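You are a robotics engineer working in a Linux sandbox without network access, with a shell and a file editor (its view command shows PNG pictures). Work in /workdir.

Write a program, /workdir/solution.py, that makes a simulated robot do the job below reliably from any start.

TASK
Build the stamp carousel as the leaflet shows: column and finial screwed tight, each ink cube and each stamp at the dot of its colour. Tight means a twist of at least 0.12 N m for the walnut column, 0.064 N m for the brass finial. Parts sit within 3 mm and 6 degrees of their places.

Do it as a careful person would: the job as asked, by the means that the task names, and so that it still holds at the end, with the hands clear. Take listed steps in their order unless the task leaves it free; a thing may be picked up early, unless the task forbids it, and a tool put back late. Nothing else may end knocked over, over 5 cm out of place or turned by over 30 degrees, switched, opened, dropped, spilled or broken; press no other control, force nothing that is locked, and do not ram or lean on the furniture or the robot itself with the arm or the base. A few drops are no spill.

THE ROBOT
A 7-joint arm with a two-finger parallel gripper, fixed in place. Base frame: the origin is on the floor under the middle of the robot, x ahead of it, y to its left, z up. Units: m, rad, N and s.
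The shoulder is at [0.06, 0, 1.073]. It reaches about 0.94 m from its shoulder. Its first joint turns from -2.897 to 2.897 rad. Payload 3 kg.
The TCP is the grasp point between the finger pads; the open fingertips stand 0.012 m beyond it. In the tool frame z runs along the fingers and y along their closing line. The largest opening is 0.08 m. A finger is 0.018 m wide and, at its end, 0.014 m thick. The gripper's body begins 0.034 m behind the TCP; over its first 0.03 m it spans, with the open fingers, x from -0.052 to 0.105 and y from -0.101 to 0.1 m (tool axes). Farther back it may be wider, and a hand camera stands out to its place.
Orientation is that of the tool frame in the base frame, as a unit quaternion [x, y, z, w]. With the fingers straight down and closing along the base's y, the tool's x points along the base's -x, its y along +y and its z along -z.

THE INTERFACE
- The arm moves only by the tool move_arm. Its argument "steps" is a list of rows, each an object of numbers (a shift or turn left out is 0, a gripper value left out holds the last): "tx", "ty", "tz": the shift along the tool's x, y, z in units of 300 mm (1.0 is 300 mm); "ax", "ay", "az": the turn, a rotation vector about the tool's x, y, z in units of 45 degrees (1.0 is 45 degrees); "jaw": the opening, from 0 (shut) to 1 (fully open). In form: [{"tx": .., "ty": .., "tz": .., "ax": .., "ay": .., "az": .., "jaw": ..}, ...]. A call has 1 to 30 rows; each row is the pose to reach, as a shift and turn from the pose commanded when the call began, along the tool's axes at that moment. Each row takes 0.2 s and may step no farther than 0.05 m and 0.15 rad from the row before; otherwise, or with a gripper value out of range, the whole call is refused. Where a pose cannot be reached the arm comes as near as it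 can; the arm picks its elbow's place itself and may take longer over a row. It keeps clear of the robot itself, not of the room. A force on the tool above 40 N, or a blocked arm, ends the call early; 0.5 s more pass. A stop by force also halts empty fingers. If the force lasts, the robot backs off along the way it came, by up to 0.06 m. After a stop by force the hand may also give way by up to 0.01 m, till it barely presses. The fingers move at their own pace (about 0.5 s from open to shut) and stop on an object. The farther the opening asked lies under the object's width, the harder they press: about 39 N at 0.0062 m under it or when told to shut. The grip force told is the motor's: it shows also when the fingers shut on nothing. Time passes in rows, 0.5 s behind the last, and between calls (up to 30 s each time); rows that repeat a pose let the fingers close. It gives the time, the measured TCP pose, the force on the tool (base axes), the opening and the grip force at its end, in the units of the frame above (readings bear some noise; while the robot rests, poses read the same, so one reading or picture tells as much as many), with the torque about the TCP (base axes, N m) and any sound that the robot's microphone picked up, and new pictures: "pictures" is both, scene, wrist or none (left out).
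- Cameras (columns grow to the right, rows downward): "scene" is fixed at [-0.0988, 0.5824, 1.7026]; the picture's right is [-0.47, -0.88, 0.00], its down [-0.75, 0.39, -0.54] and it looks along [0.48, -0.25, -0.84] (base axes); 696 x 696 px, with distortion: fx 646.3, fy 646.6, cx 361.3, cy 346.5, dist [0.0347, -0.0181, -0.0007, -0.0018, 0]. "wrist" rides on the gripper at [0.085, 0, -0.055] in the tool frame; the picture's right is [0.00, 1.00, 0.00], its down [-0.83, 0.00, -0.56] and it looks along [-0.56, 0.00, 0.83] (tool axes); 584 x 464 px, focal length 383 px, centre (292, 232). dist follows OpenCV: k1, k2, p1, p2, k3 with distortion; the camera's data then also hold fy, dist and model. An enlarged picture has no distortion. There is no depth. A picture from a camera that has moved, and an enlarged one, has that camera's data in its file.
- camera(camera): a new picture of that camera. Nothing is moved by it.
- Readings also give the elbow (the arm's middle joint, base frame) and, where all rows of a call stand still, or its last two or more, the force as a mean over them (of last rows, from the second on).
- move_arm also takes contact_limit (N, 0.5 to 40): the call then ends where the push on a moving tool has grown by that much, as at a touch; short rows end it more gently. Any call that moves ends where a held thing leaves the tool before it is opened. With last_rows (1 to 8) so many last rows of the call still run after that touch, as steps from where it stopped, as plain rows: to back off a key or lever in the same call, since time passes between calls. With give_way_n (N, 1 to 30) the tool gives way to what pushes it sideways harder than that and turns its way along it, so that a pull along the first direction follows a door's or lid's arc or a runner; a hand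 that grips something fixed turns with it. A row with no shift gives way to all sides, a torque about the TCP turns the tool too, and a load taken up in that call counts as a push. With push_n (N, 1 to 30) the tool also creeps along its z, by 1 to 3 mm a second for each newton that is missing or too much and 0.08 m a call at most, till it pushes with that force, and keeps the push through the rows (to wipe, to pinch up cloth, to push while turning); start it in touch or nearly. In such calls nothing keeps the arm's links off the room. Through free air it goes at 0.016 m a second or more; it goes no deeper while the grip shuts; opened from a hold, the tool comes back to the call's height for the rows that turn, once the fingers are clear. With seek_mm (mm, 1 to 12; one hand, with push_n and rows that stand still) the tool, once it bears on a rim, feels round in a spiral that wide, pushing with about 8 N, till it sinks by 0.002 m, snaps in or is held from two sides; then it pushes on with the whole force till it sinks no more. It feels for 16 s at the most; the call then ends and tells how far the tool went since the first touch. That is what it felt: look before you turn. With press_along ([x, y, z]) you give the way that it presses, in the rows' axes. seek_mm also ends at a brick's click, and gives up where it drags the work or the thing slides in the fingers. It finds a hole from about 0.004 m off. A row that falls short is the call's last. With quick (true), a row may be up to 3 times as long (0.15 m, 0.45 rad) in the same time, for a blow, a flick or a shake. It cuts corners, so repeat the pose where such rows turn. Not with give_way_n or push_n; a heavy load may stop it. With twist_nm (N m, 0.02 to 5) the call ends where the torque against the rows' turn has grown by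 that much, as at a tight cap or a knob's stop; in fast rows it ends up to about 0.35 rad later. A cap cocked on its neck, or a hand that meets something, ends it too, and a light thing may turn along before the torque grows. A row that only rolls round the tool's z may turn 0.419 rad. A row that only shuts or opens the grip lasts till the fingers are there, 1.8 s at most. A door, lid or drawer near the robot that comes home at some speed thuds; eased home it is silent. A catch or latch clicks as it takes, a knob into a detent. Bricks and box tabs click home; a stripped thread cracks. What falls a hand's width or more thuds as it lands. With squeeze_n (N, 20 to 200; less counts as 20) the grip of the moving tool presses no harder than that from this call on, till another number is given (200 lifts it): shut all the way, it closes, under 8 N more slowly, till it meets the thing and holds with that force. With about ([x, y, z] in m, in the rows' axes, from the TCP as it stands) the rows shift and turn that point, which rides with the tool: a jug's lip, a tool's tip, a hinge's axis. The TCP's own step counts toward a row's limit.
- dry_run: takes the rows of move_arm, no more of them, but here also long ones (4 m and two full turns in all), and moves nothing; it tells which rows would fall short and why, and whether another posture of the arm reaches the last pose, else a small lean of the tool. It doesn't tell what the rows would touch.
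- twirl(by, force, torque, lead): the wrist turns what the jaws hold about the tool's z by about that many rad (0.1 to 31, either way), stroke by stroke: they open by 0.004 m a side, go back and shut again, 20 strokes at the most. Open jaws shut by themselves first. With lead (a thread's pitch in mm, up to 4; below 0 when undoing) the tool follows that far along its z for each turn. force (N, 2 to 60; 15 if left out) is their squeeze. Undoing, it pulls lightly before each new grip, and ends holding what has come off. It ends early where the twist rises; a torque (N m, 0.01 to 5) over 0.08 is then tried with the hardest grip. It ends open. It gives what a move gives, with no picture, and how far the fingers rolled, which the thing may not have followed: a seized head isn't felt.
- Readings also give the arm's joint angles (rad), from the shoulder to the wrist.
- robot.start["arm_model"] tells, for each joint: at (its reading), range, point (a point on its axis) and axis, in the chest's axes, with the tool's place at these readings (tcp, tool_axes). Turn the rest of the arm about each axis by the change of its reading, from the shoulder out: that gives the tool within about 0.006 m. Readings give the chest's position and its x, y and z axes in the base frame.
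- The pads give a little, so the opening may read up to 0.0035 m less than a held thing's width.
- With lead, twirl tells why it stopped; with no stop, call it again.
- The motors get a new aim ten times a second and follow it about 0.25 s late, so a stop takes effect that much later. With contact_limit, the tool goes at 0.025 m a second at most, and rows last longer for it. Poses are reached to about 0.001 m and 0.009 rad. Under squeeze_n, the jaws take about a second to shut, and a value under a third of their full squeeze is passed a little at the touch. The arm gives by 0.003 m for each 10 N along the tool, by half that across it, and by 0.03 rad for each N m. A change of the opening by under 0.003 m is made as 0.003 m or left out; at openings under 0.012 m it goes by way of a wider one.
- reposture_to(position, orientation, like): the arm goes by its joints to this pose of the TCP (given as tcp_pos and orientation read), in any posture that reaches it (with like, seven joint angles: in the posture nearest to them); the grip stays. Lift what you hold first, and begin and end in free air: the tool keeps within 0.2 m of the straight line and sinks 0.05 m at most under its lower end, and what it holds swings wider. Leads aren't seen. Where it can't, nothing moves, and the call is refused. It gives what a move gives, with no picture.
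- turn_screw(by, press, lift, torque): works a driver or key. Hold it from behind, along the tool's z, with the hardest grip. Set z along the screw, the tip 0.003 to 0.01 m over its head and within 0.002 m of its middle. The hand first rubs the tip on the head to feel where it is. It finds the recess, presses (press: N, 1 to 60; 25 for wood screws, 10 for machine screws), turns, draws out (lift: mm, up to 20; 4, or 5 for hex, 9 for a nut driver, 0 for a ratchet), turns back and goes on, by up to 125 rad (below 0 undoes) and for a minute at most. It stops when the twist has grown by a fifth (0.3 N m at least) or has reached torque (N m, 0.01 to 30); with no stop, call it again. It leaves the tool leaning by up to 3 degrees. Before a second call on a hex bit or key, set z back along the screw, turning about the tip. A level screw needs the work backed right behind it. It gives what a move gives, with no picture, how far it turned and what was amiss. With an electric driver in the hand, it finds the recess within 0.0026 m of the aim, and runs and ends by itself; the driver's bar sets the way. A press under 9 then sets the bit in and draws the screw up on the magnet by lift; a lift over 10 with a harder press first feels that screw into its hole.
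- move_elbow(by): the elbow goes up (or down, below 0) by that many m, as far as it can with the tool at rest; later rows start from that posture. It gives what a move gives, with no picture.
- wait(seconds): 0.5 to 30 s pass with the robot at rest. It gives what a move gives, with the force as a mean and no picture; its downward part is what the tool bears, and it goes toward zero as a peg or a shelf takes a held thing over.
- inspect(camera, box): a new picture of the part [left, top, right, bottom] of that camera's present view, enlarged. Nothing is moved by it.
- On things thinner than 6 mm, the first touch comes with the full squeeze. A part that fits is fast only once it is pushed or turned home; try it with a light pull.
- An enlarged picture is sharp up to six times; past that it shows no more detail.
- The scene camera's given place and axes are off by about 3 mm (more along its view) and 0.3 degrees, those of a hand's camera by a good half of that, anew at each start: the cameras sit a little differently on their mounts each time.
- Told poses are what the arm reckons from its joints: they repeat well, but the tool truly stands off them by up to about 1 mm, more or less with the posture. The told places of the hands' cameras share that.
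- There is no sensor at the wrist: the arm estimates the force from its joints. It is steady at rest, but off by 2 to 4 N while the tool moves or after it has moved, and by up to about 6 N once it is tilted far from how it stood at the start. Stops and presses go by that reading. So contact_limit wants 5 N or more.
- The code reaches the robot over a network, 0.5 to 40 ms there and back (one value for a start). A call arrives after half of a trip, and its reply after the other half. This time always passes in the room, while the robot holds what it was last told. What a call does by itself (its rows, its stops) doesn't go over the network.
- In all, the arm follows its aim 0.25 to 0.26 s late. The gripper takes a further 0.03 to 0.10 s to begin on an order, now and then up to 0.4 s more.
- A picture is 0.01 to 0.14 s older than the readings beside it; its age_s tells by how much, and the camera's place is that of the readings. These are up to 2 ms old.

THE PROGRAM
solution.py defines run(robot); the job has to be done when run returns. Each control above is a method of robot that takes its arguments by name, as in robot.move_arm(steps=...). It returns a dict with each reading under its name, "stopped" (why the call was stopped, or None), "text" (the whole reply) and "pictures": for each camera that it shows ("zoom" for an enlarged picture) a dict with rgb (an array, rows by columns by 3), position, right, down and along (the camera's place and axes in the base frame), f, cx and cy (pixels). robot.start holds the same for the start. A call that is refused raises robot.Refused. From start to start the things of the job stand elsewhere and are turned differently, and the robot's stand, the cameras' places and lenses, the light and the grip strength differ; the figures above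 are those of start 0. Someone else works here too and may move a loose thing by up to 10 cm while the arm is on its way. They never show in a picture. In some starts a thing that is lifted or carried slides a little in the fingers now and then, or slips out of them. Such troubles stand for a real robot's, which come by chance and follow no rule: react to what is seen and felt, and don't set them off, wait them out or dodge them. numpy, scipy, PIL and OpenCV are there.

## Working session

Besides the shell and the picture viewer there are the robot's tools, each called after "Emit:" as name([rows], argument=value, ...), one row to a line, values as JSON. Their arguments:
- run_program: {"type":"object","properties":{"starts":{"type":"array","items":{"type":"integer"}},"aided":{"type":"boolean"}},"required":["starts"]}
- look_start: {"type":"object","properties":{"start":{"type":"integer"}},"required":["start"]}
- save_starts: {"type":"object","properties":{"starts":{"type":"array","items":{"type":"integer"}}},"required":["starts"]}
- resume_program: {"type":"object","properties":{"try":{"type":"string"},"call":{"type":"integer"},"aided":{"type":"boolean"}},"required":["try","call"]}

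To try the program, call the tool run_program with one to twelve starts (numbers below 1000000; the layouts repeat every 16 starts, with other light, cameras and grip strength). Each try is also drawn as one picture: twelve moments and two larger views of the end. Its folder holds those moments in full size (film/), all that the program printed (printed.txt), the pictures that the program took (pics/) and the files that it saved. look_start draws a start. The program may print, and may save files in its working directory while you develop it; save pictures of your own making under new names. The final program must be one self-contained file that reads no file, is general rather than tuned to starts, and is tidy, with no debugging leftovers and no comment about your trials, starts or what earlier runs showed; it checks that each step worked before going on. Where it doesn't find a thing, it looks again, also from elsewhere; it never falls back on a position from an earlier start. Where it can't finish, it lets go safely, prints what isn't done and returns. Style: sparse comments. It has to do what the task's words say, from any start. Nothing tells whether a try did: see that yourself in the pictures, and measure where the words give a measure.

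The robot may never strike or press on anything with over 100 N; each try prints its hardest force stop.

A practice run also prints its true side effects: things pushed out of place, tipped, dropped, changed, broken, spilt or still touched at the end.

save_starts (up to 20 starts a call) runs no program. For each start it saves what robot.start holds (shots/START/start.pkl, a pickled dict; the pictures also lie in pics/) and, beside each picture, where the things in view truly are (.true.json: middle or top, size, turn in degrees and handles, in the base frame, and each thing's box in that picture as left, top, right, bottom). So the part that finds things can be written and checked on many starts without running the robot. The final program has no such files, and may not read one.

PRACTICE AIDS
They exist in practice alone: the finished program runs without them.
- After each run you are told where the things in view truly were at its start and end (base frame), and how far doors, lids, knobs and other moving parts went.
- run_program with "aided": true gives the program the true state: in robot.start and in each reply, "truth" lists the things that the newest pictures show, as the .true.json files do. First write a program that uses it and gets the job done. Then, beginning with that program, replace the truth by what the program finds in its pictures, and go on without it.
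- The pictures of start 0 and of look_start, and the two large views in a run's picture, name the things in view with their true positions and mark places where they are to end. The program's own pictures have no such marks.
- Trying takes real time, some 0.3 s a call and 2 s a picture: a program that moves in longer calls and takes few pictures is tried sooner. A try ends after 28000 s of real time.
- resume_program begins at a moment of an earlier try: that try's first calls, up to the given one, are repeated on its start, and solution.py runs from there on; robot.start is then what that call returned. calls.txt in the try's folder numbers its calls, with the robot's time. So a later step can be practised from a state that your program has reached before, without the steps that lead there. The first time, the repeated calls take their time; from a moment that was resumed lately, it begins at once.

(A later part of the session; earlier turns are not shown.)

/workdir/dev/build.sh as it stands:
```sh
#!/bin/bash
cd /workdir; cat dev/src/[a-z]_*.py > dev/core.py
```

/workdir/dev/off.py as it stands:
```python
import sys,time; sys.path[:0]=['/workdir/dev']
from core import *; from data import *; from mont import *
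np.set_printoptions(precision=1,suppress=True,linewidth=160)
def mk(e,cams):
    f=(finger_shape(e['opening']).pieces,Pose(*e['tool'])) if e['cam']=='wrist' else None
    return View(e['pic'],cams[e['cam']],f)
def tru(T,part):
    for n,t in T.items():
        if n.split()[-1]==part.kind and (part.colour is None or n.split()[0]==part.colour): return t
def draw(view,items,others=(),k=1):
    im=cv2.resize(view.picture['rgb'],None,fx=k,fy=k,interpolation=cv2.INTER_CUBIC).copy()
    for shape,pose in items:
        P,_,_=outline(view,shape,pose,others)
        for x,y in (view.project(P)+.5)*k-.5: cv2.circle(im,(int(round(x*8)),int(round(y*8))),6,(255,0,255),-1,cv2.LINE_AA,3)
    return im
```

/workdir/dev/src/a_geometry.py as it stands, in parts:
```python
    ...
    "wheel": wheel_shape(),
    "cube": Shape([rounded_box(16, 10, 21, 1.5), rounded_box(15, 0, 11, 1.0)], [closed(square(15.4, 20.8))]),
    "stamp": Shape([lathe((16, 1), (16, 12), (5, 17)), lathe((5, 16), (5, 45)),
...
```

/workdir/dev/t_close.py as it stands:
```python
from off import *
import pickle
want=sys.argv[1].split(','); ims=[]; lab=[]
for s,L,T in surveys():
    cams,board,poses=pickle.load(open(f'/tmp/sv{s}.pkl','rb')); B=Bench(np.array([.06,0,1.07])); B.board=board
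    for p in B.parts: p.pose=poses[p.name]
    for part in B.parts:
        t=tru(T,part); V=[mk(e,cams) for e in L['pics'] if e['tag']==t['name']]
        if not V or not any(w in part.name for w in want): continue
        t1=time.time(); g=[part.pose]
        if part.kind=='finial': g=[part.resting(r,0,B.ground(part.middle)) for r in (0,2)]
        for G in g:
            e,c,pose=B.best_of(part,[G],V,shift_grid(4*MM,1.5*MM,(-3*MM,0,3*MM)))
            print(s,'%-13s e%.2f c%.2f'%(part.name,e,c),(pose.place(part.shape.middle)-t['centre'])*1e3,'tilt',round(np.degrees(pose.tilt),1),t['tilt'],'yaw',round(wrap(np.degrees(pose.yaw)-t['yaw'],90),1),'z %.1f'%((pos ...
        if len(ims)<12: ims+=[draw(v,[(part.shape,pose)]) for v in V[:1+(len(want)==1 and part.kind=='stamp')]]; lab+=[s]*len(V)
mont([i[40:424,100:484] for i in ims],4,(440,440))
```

View /workdir/dev/t.png

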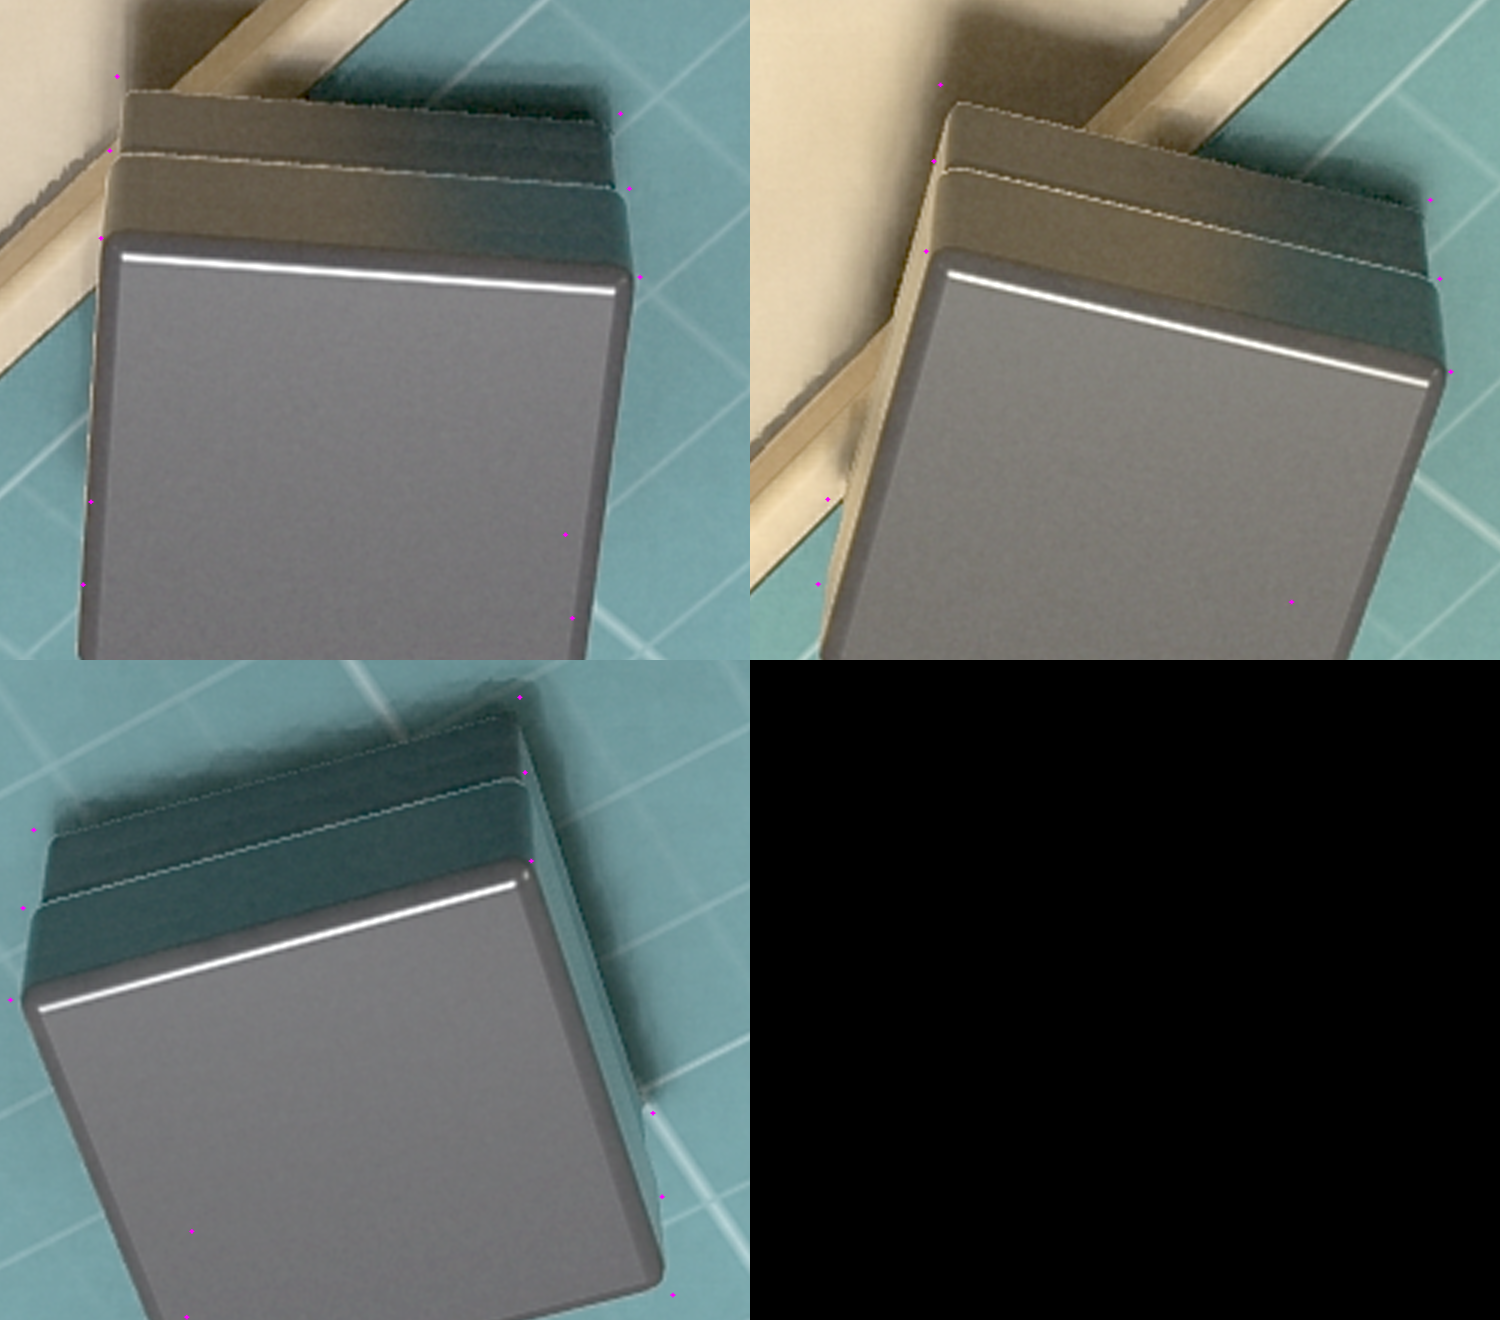

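```bash
cd /workdir/dev; sed -i 's/Shape(\[rounded_box(16, 10, 21, 1.5), rounded_box(15, 0, 11, 1.0)\], \[closed(square(15.4, 20.8))\])/Shape([rounded_box(16, 10, 21, 1.2), rounded_box(15.5, 0, 11, 1.0)], [closed(square(15.8, 20.2))])/' src/a_geometry.py; ./build.sh; python t_close.py cube | grep -v black; python t_close.py finial; cp t.png t2.png;  python t_close.py stamp; cp t.png t3.png; python t_close.py column,wheel; python - <<'E'
import cv2,numpy as np
a=cv2.imread('t2.png');b=cv2.imread('t3.png');c=cv2.imread('t.png')
cv2.imwrite('t.png',np.vstack([a[:440],b[:440],c[:440]]))
E
```

```text
0 green cube    e0.78 c0.69 [0.7 0.6 2. ] tilt 27.9 24 yaw -6.9 z 0.4 0.1s
17 green cube    e0.71 c0.69 [ 0.2 -0.8 -1.8] tilt 18.5 21 yaw 0.0 z -2.9 0.1s
3 green cube    e0.83 c0.65 [-0.9 -0.2 -0.4] tilt 18.1 18 yaw 0.0 z -3.0 0.1s
0 brass finial  e0.76 c0.60 [0.6 0.2 1.3] tilt 0.0 0 yaw 10.9 z -0.6 0.1s
0 brass finial  e0.62 c0.52 [ 0.9  0.7 -2.1] tilt 170.5 0 yaw 0.3 z 16.9 0.2s
14 brass finial  e0.59 c0.58 [0.3 1.2 2.8] tilt 0.0 180 yaw 41.9 z -8.7 0.1s
14 brass finial  e0.60 c0.69 [-0.2  1.1  0. ] tilt 165.5 180 yaw -38.3 z 9.2 0.1s
17 brass finial  e0.73 c0.62 [-0.4 -0.7 -0.8] tilt 0.0 0 yaw -3.2 z -9.5 0.1s
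17 brass finial  e0.60 c0.63 [-0.4 -0.7 -4.2] tilt 180.0 0 yaw -12.8 z 8.2 0.2s
20 brass finial  e0.77 c0.57 [-0.1  0.6  1.9] tilt 0.0 0 yaw -10.3 z 0.2 0.1s
20 brass finial  e0.62 c0.60 [-0.1  0.6 -1.6] tilt 180.0 0 yaw -7.0 z 17.7 0.1s
29 brass finial  e0.70 c0.54 [-0.1  0.1  2.2] tilt 0.0 0 yaw -15.3 z -0.0 0.1s
29 brass finial  e0.59 c0.51 [-0.2  0.  -1.1] tilt 180.0 0 yaw -15.6 z 17.7 0.1s
3 brass finial  e0.75 c0.53 [-0.7  0.6 -0.2] tilt 0.0 0 yaw -11.6 z -0.3 0.1s
3 brass finial  e0.61 c0.53 [-0.9  1.4 -3.7] tilt 171.2 0 yaw 3.0 z 17.1 0.1s
6 brass finial  e0.74 c0.51 [-0.3  0.3  1.7] tilt 0.0 0 yaw 0.2 z -0.1 0.1s
6 brass finial  e0.65 c0.52 [-0.3  0.3 -1.7] tilt 180.0 0 yaw 0.4 z 17.5 0.1s
9 brass finial  e0.76 c0.51 [0.2 0.2 1.2] tilt 0.0 0 yaw 0.4 z 0.0 0.1s
9 brass finial  e0.59 c0.53 [ 0.7  0.5 -2.2] tilt 171.0 0 yaw 4.4 z 17.4 0.1s
17 orange stamp  e0.38 c0.61 [-1.5 -0.1 -0.3] tilt 96.8 112 yaw 33.9 z 2.4 0.1s
20 green stamp   e0.75 c0.57 [ 0.6 -0.2  1.6] tilt 96.3 96 yaw 25.7 z 7.9 0.1s
29 green stamp   e0.63 c0.54 [0.7 0.2 0.6] tilt 95.0 95 yaw -0.9 z 6.7 0.1s
3 green stamp   e0.76 c0.52 [-0.3  0.1 -0.9] tilt 94.8 95 yaw -5.2 z 7.3 0.1s
0 wheel         e0.68 c0.50 [0.4 0.4 1.5] tilt 0.0 0 yaw 0.4 z 0.1 0.2s
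0 walnut column e0.73 c0.46 [0.7 0.  1.1] tilt 0.0 0 yaw 40.0 z -0.8 0.1s
14 wheel         e0.67 c0.49 [-0.3  0.3  2. ] tilt 0.0 0 yaw -0.2 z -0.0 0.2s
14 walnut column e0.71 c0.39 [0.6 0.9 1.7] tilt 0.0 0 yaw 4.1 z -0.8 0.2s
17 wheel         e0.72 c0.49 [-0.5 -0.8 -1.2] tilt 0.0 0 yaw 0.5 z -0.4 0.2s
17 walnut column e0.75 c0.42 [-0.4 -0.4 -0.8] tilt 0.0 0 yaw -41.3 z -0.5 0.2s
20 wheel         e0.70 c0.50 [0.5 0.4 1.1] tilt 0.0 0 yaw -0.5 z -0.2 0.2s
20 walnut column e0.76 c0.46 [0.8 0.  1.5] tilt 0.0 0 yaw -9.9 z -0.3 0.2s
29 wheel         e0.67 c0.49 [-0.2 -0.9  1.6] tilt 0.0 0 yaw -0.2 z -0.1 0.2s
29 walnut column e0.70 c0.42 [-0.9  1.1  0. ] tilt 0.0 0 yaw -3.7 z -2.2 0.2s
3 wheel         e0.73 c0.49 [-0.9  0.  -0.6] tilt 0.0 0 yaw 0.4 z -0.2 0.2s
3 walnut column e0.76 c0.49 [-0.8 -0.2  0.1] tilt 0.0 0 yaw 1.2 z 0.0 0.2s
6 wheel         e0.74 c0.49 [-0.7 -0.7  1.5] tilt 0.0 0 yaw 0.3 z 0.2 0.2s
6 walnut column e0.69 c0.37 [-0.2 -0.4  0.6] tilt 0.0 0 yaw -9.6 z -1.2 0.2s
9 wheel         e0.74 c0.49 [0.6 0.7 0.9] tilt 0.0 0 yaw -0.3 z 0.2 0.2s
9 walnut column e0.75 c0.41 [0.2 0.1 1.1] tilt 0.0 0 yaw -5.2 z -0.0 0.2s
```

View /workdir/dev/t.png

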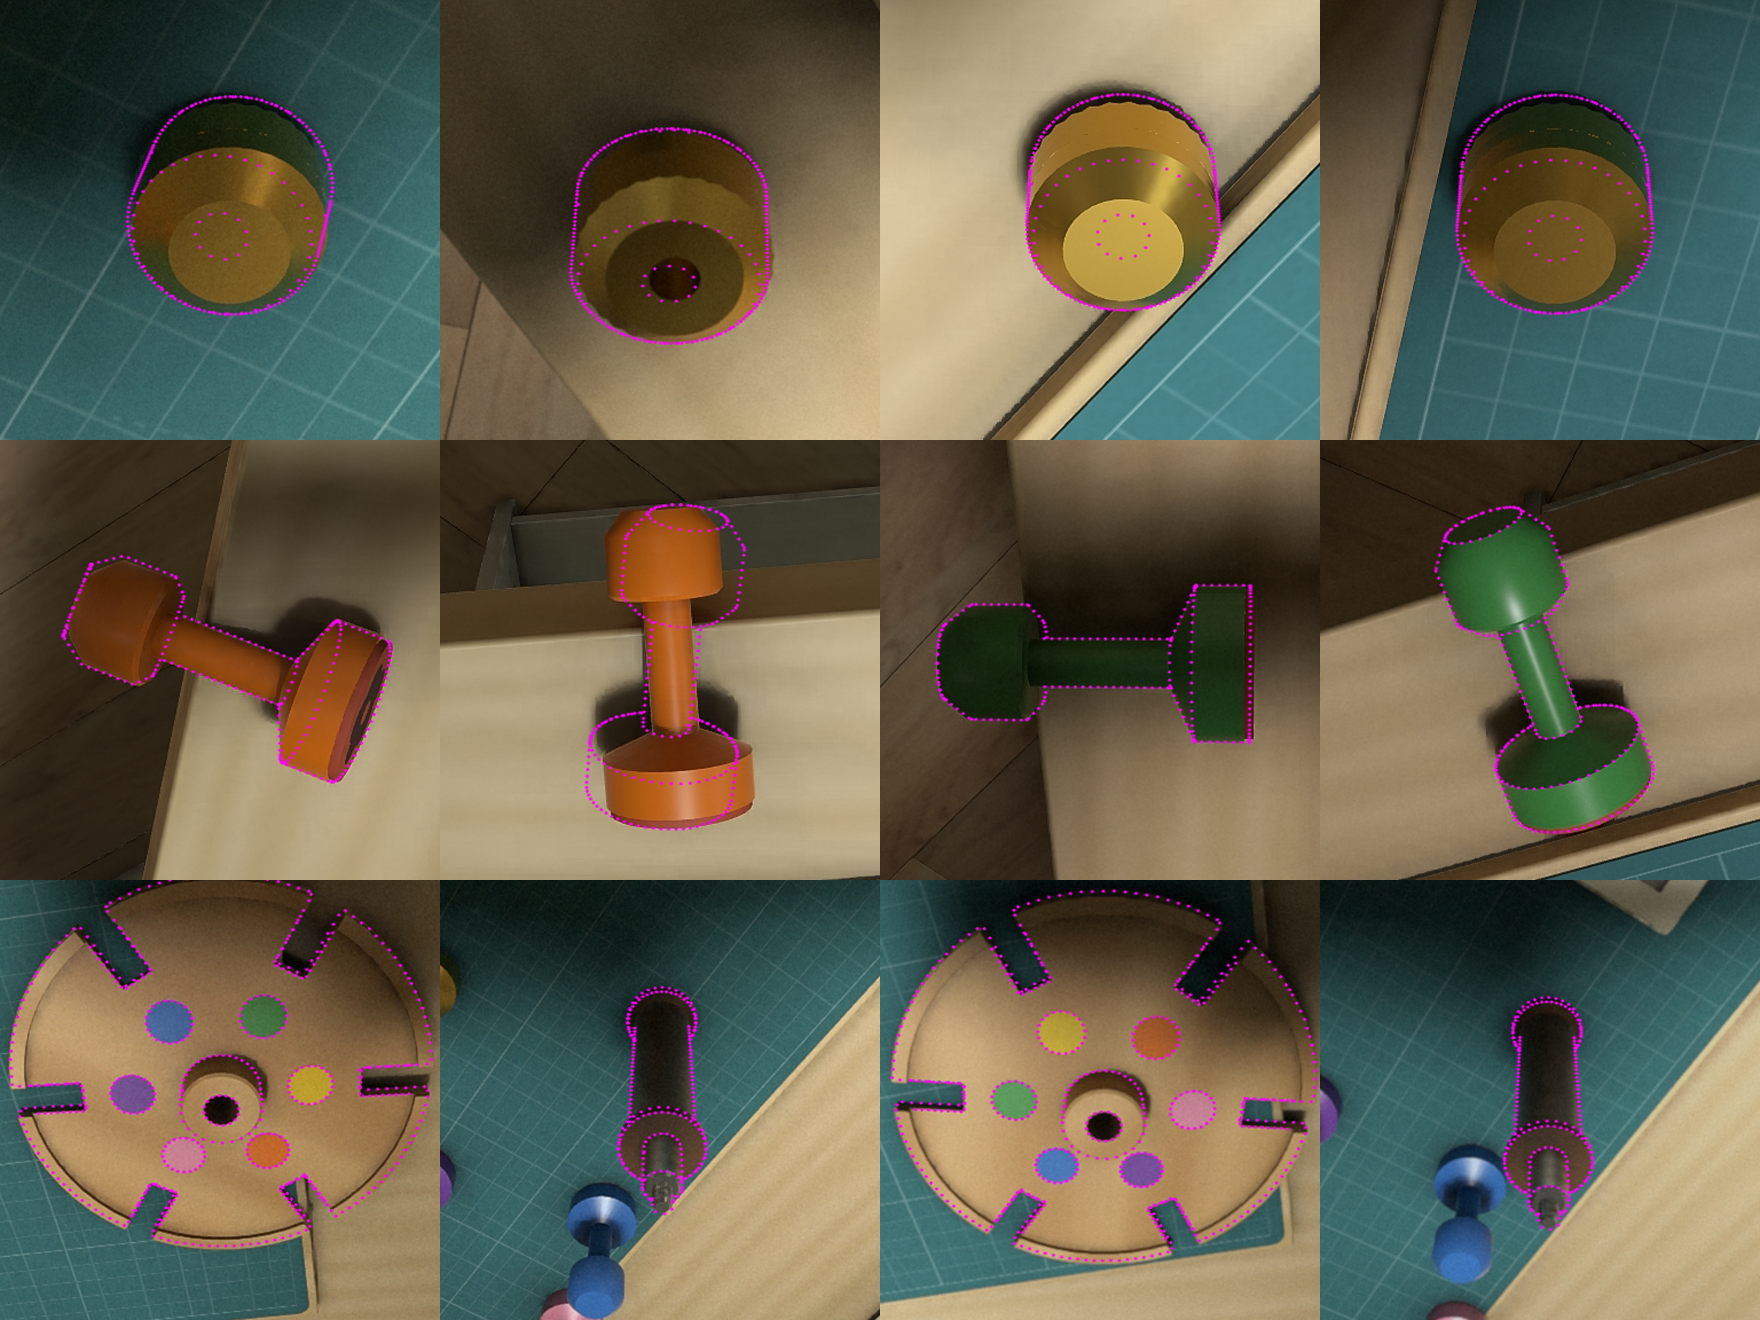

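```bash
cd /workdir; for r in 006 007 008; do echo "== $r"; grep -a -n "" runs/${r}_start2/printed.txt | cut -c1-260 | head -32; done; ls runs/008_start2 | head; grep -a twirl runs/008_start2/calls.txt | cut -c1-200 | head -30
```

```text
== 006
== 007
== 008
calls.txt
film
film.png
log.txt
pics
printed.txt
solution.py
21 84.4 s twirl
35 126.9 s twirl
37 137.9 s twirl
39 148.5 s twirl
41 159.2 s twirl
43 170.1 s twirl
45 181.4 s twirl
47 192.6 s twirl
49 203.1 s twirl
102 312.2 s twirl
104 383.2 s twirl
106 429.9 s twirl
108 440.8 s twirl
110 452.1 s twirl
112 464.0 s twirl
114 475.2 s twirl
116 489.6 s twirl
118 522.0 s twirl
```

```bash
cd /workdir; cut -c1-330 runs/008_start2/log.txt | head -70; tail -45 runs/008_start2/solution.py | cut -c1-220
```

```text
fine2 212.2 [-0.0872  0.5898  0.8001] F [0.6, -0.5, -1.5] T [0.08, 0.01, 0.06] op 0.05 0.0 q [0.31 0.22] None []
fine2 215.1 [-0.0874  0.5894  0.7683] F [-0.2, 0.7, -0.8] T [0.13, -0.08, 0.14] op 0.05 0.0 q [0.29 0.23] None []
grip 216.2 [-0.0872  0.5896  0.7686] F [0.7, 1.0, 0.9] T [0.04, -0.07, 0.15] op 0.0287 24.9 q [0.29 0.23] None ['mean force: [0.56, 0.88, 0.56]']
fine2 223.3 [0.2761 0.5464 0.9182] F [-0.1, 0.9, -0.1] T [0.01, -0.01, 0.1] op 0.0287 24.8 q [0.16 0.05] None []
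    notched wheel ([0.276, 0.547, 0.909], -126.0, 1, [0.897, 0.921])
touch 228.3 [0.2756 0.5456 0.8817] F [0.7, 0.2, 1.2] T [-0.05, 0.12, 0.06] op 0.0283 25.3 q [0.13 0.04] stopped in row 22: the force on the tool changed by as much as was asked; the commanded pose now lies on the row's line, as far along as the tool got ["stopped in row 22: the force on the tool changed by as much as was asked; 
    notched wheel ([0.276, 0.546, 0.872], -126.0, 1, [0.86, 0.885])
    carousel foot ([0.276, 0.546, 0.764], 0.0, 0, [0.749, 0.779])
    notched wheel ([0.276, 0.546, 0.872], -126.0, 0, [0.862, 0.882])
fine2 235.7 [0.4117 0.4245 0.7992] F [0.2, 0.8, -0.2] T [-0.13, 0.09, 0.12] op 0.0493 0.0 q [ 0.04 -0.72] None []
fine2 239.1 [0.4142 0.4277 0.7741] F [-0.4, 1.0, 0.2] T [-0.06, 0.05, 0.12] op 0.0493 0.2 q [ 0.   -0.66] stopped in row 1: the force on the tool passed its limit at 50 N (the readings are from after the stop); the commanded pose is now the measured one ['stops so far: 2, the hardest at 55 N', 'stopped in row 1: the force on the
grip 240.7 [0.4138 0.4274 0.7746] F [-0.3, 2.4, 1.6] T [-0.21, -0.17, 0.08] op 0.0248 24.8 q [ 0.02 -0.68] None ['mean force: [-0.75, 2.07, 2.19]', 'stops so far: 2, the hardest at 55 N']
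fine2 247.3 [0.2765 0.5459 0.9137] F [1.2, -6.6, 21.7] T [-0.07, 0.04, 0.0] op 0.0245 25.2 q [0.11 0.04] None ['stops so far: 2, the hardest at 55 N']
    brass finial ([0.275, 0.542, 0.901], 75.0, 11, [0.888, 0.914])
touch 248.2 [0.2764 0.5468 0.9108] F [3.0, 2.5, 0.0] T [0.13, 0.2, 0.02] op 0.0248 25.6 q [0.11 0.04] stopped in row 1: the force on the tool changed by as much as was asked; the commanded pose now lies on the row's line, as far along as the tool got ['stops so far: 2, the hardest at 55 N', "stopped in row 1: the force on the to
    brass finial ([0.276, 0.546, 0.899], 81.0, 0, [0.889, 0.91])
0.06 312.2 [0.2741 0.5471 0.9099] [0.511, 0.86, -0.003, -0.004] [-0.54  2.07] ['stops so far: 2, the hardest at 55 N', 'fingers rolled: 14.835', 'strokes: 6'] fin -48.0 [0.886, 0.907] col 8.0 wheel -125.0 [0.862, 0.882]
0.06 383.2 [0.2755 0.5459 0.9087] [0.514, 0.858, 0.0, -0.003] [-0.55  2.07] ['stops so far: 2, the hardest at 55 N', 'fingers rolled: 15.708', 'strokes: 6'] fin 131.0 [0.884, 0.905] col 8.0 wheel -125.0 [0.862, 0.882]
0.08 429.9 [0.2755 0.5454 0.9082] [0.94, -0.341, -0.006, 0.0] [ 0.16 -1.22] ['stops so far: 2, the hardest at 55 N', 'fingers rolled: 6.754', 'strokes: 5', 'stopped: the twist at the wrist rose to the torque asked for'] fin 92.0 [0.883, 0.904] col 8.0 wheel -125.0 [0.862, 0.882]
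0.1 440.8 [0.2755 0.5454 0.9082] [0.93, -0.368, -0.006, 0.0] [ 0.16 -1.16] ['stops so far: 2, the hardest at 55 N', 'fingers rolled: 0.035', 'strokes: 2', 'stopped: the twist at the wrist rose to the torque asked for'] fin 83.0 [0.883, 0.904] col 8.0 wheel -125.0 [0.862, 0.882]
0.12 452.1 [0.2755 0.5453 0.9083] [0.91, -0.414, -0.006, -0.002] [ 0.15 -1.06] ['stops so far: 2, the hardest at 55 N', 'fingers rolled: 0.035', 'strokes: 2', 'stopped: the twist at the wrist rose to the torque asked for'] fin 84.0 [0.883, 0.904] col 8.0 wheel -125.0 [0.862, 0.882]
0.15 464.0 [0.2754 0.5457 0.9083] [0.845, -0.534, -0.007, -0.003] [ 0.13 -0.79] ['stops so far: 2, the hardest at 55 N', 'fingers rolled: 0.035', 'strokes: 2', 'stopped: the twist at the wrist rose to the torque asked for'] fin 82.0 [0.883, 0.904] col 8.0 wheel -125.0 [0.862, 0.882]
0.18 475.2 [0.2753 0.546  0.9082] [0.821, -0.571, -0.006, -0.004] [ 0.12 -0.7 ] ['stops so far: 2, the hardest at 55 N', 'fingers rolled: 0.035', 'strokes: 2', 'stopped: the twist at the wrist rose to the torque asked for'] fin 83.0 [0.883, 0.904] col 8.0 wheel -125.0 [0.862, 0.882]
0.22 489.6 [0.2758 0.5462 0.9085] [-0.546, 0.838, 0.006, 0.001] [0.03 0.04] ['stops so far: 2, the hardest at 55 N', 'fingers rolled: 0.663', 'strokes: 2', 'stopped: the twist at the wrist rose to the torque asked for'] fin 82.0 [0.883, 0.904] col 8.0 wheel -125.0 [0.862, 0.882]
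0.27 522.0 [0.2756 0.5453 0.9089] [0.014, 1.0, 0.002, -0.004] [-0.19  1.15] ['stops so far: 2, the hardest at 55 N', 'fingers rolled: 4.241', 'strokes: 4', 'stopped: the twist at the wrist rose to the torque asked for'] fin 83.0 [0.883, 0.904] col 8.0 wheel -125.0 [0.862, 0.882]
                rows.append(row)
            r=s.take(s.robot.move_arm(steps=rows,**{'pictures':'none',**kw}))
            if r['stopped']: break
        return r
    def go(s,p,R=None,jaw=None,step=0.045,hold=0,**kw):
        p=np.array(p,float); R=s.R if R is None else R
        p0,R0=s.p.copy(),s.R.copy(); y0=np.arctan2(R0[1,1],R0[0,1])+np.pi/2; y1=np.arctan2(R[1,1],R[0,1])+np.pi/2
        f=lambda y,p:(y-azim(p)-.78)%(2*np.pi)+.78+azim(p)
        y0,y1=f(y0,p0),f(y1,p); e0=Rot.from_matrix(down(y0).T@R0).as_rotvec(); e1=Rot.from_matrix(down(y1).T@R).as_rotvec()
        n=max(1,int(np.ceil(max(np.linalg.norm(p-p0)/step,np.hypot(y1-y0,np.linalg.norm(e1-e0))/.13))))
        ps=[(p0+(p-p0)*k,down(y0+(y1-y0)*k)@Rot.from_rotvec(e0+(e1-e0)*k).as_matrix()) for k in np.arange(1,n+1)/n]
        s.tp=p
        return s.poses(ps+[ps[-1]]*hold,jaw,**kw)
    def fine(s,p,R):
        s.go(p,R)
        for k in range(3):
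            if np.linalg.norm(s.p-p)<.0003: break
            s.go(p,R)
        s.show('fine%d'%k)
    def jaw(s,w,**kw): return s.take(s.robot.move_arm(steps=[{'jaw':w/.08}]*2,**{'pictures':'none',**kw}))
    def show(s,tag=''):
        r=s.r; ex=[l for l in r['text'].split('\n') if l.split(':')[0] not in ('clock','tcp_pos','orientation','contact_force','torque','opening','gripper_force','joint angles','elbow','chest position','chest axes',"join
        log(tag,r['clock'],s.p,'F',r['contact_force'],'T',r['torque'],'op',r['opening'],r['gripper_force'],'q',np.round(s.q[[2,6]],2),r['stopped'],ex)
    def pic(s,tag,cam='wrist',box=None):
        r=s.robot.inspect(camera=cam,box=box) if box is not None else s.robot.camera(camera=cam)
        s.T=truth(r); return r['pictures']['zoom' if box is not None else cam]
    def tr(s,*names):
        s.pic('', 'scene')
        for n in names: t=s.T.get(n); log('   ',n,t and (t['centre'],t['yaw'],t['tilt'],t['foot_top_z']))
def truth(r): return {t['name']:t for t in r['truth']}
def run(robot):
    a=Arm(robot); F=np.array([.276,.546,0]); at=lambda c,z:np.array([c[0],c[1],z])
    a.jaw(.05); a.go(at(a.p,.95),a.R); W=np.array([-.087,.59]); R=down(azim(W)+np.pi); a.go(at(W,.95),R); a.take(robot.move_elbow(by=.3))
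    a.fine(at(W,.80),R); a.fine(at(W,.7495+.0185),R); a.jaw(0); a.show('grip'); a.go(at(W,.80),R); a.pic('held'); a.go(at(W,.93),R)
    R=down(azim(F)+np.pi); a.go(at(F,.93),R); a.fine(at(F,.918),R); a.pic('over'); a.tr('notched wheel')
    a.go(at(F,.876),R,step=.002,contact_limit=6); a.show('touch'); a.tr('notched wheel','carousel foot'); a.pic('seated')
    a.jaw(.05); a.go(at(F,.95),R); a.tr('notched wheel')
    N=np.array([.412,.424]); R=down(azim(N)+3.9); a.go(at(N,.95),R); a.fine(at(N,.80),R); a.fine(at(N,.7495+.0155),R); a.jaw(0); a.show('grip'); a.go(at(N,.92),R); a.pic('held')
    R=down(azim(F)+np.pi); a.go(at(F,.92),R); a.fine(at(F,.912),R); a.pic('over'); a.tr('brass finial')
    a.go(at(F,.895),R,step=.002,contact_limit=6); a.show('touch'); a.tr('brass finial'); a.pic('seated')
    for tq,by in ((.06,31),(.06,31),(.08,8),(.10,8),(.12,8),(.15,8),(.18,8),(.22,8),(.27,8)):
        a.take(robot.twirl(by=by,lead=1.0,torque=tq,force=15)); r=a.r
        a.pic('','scene'); c,f,w=a.T.get('brass finial',{}),a.T['walnut column'],a.T['notched wheel']
        log(tq,r['clock'],a.p,r['orientation'],np.round(a.q[[2,6]],2),[l for l in r['text'].split('\n')[12:] if 'chest' not in l],'fin',c.get('yaw'),c.get('foot_top_z'),'col',f['yaw'],'wheel',w['yaw'],w['foot_top_z'])
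    a.jaw(.05); a.go(at(a.p,.98),a.R); a.pic('end')
```

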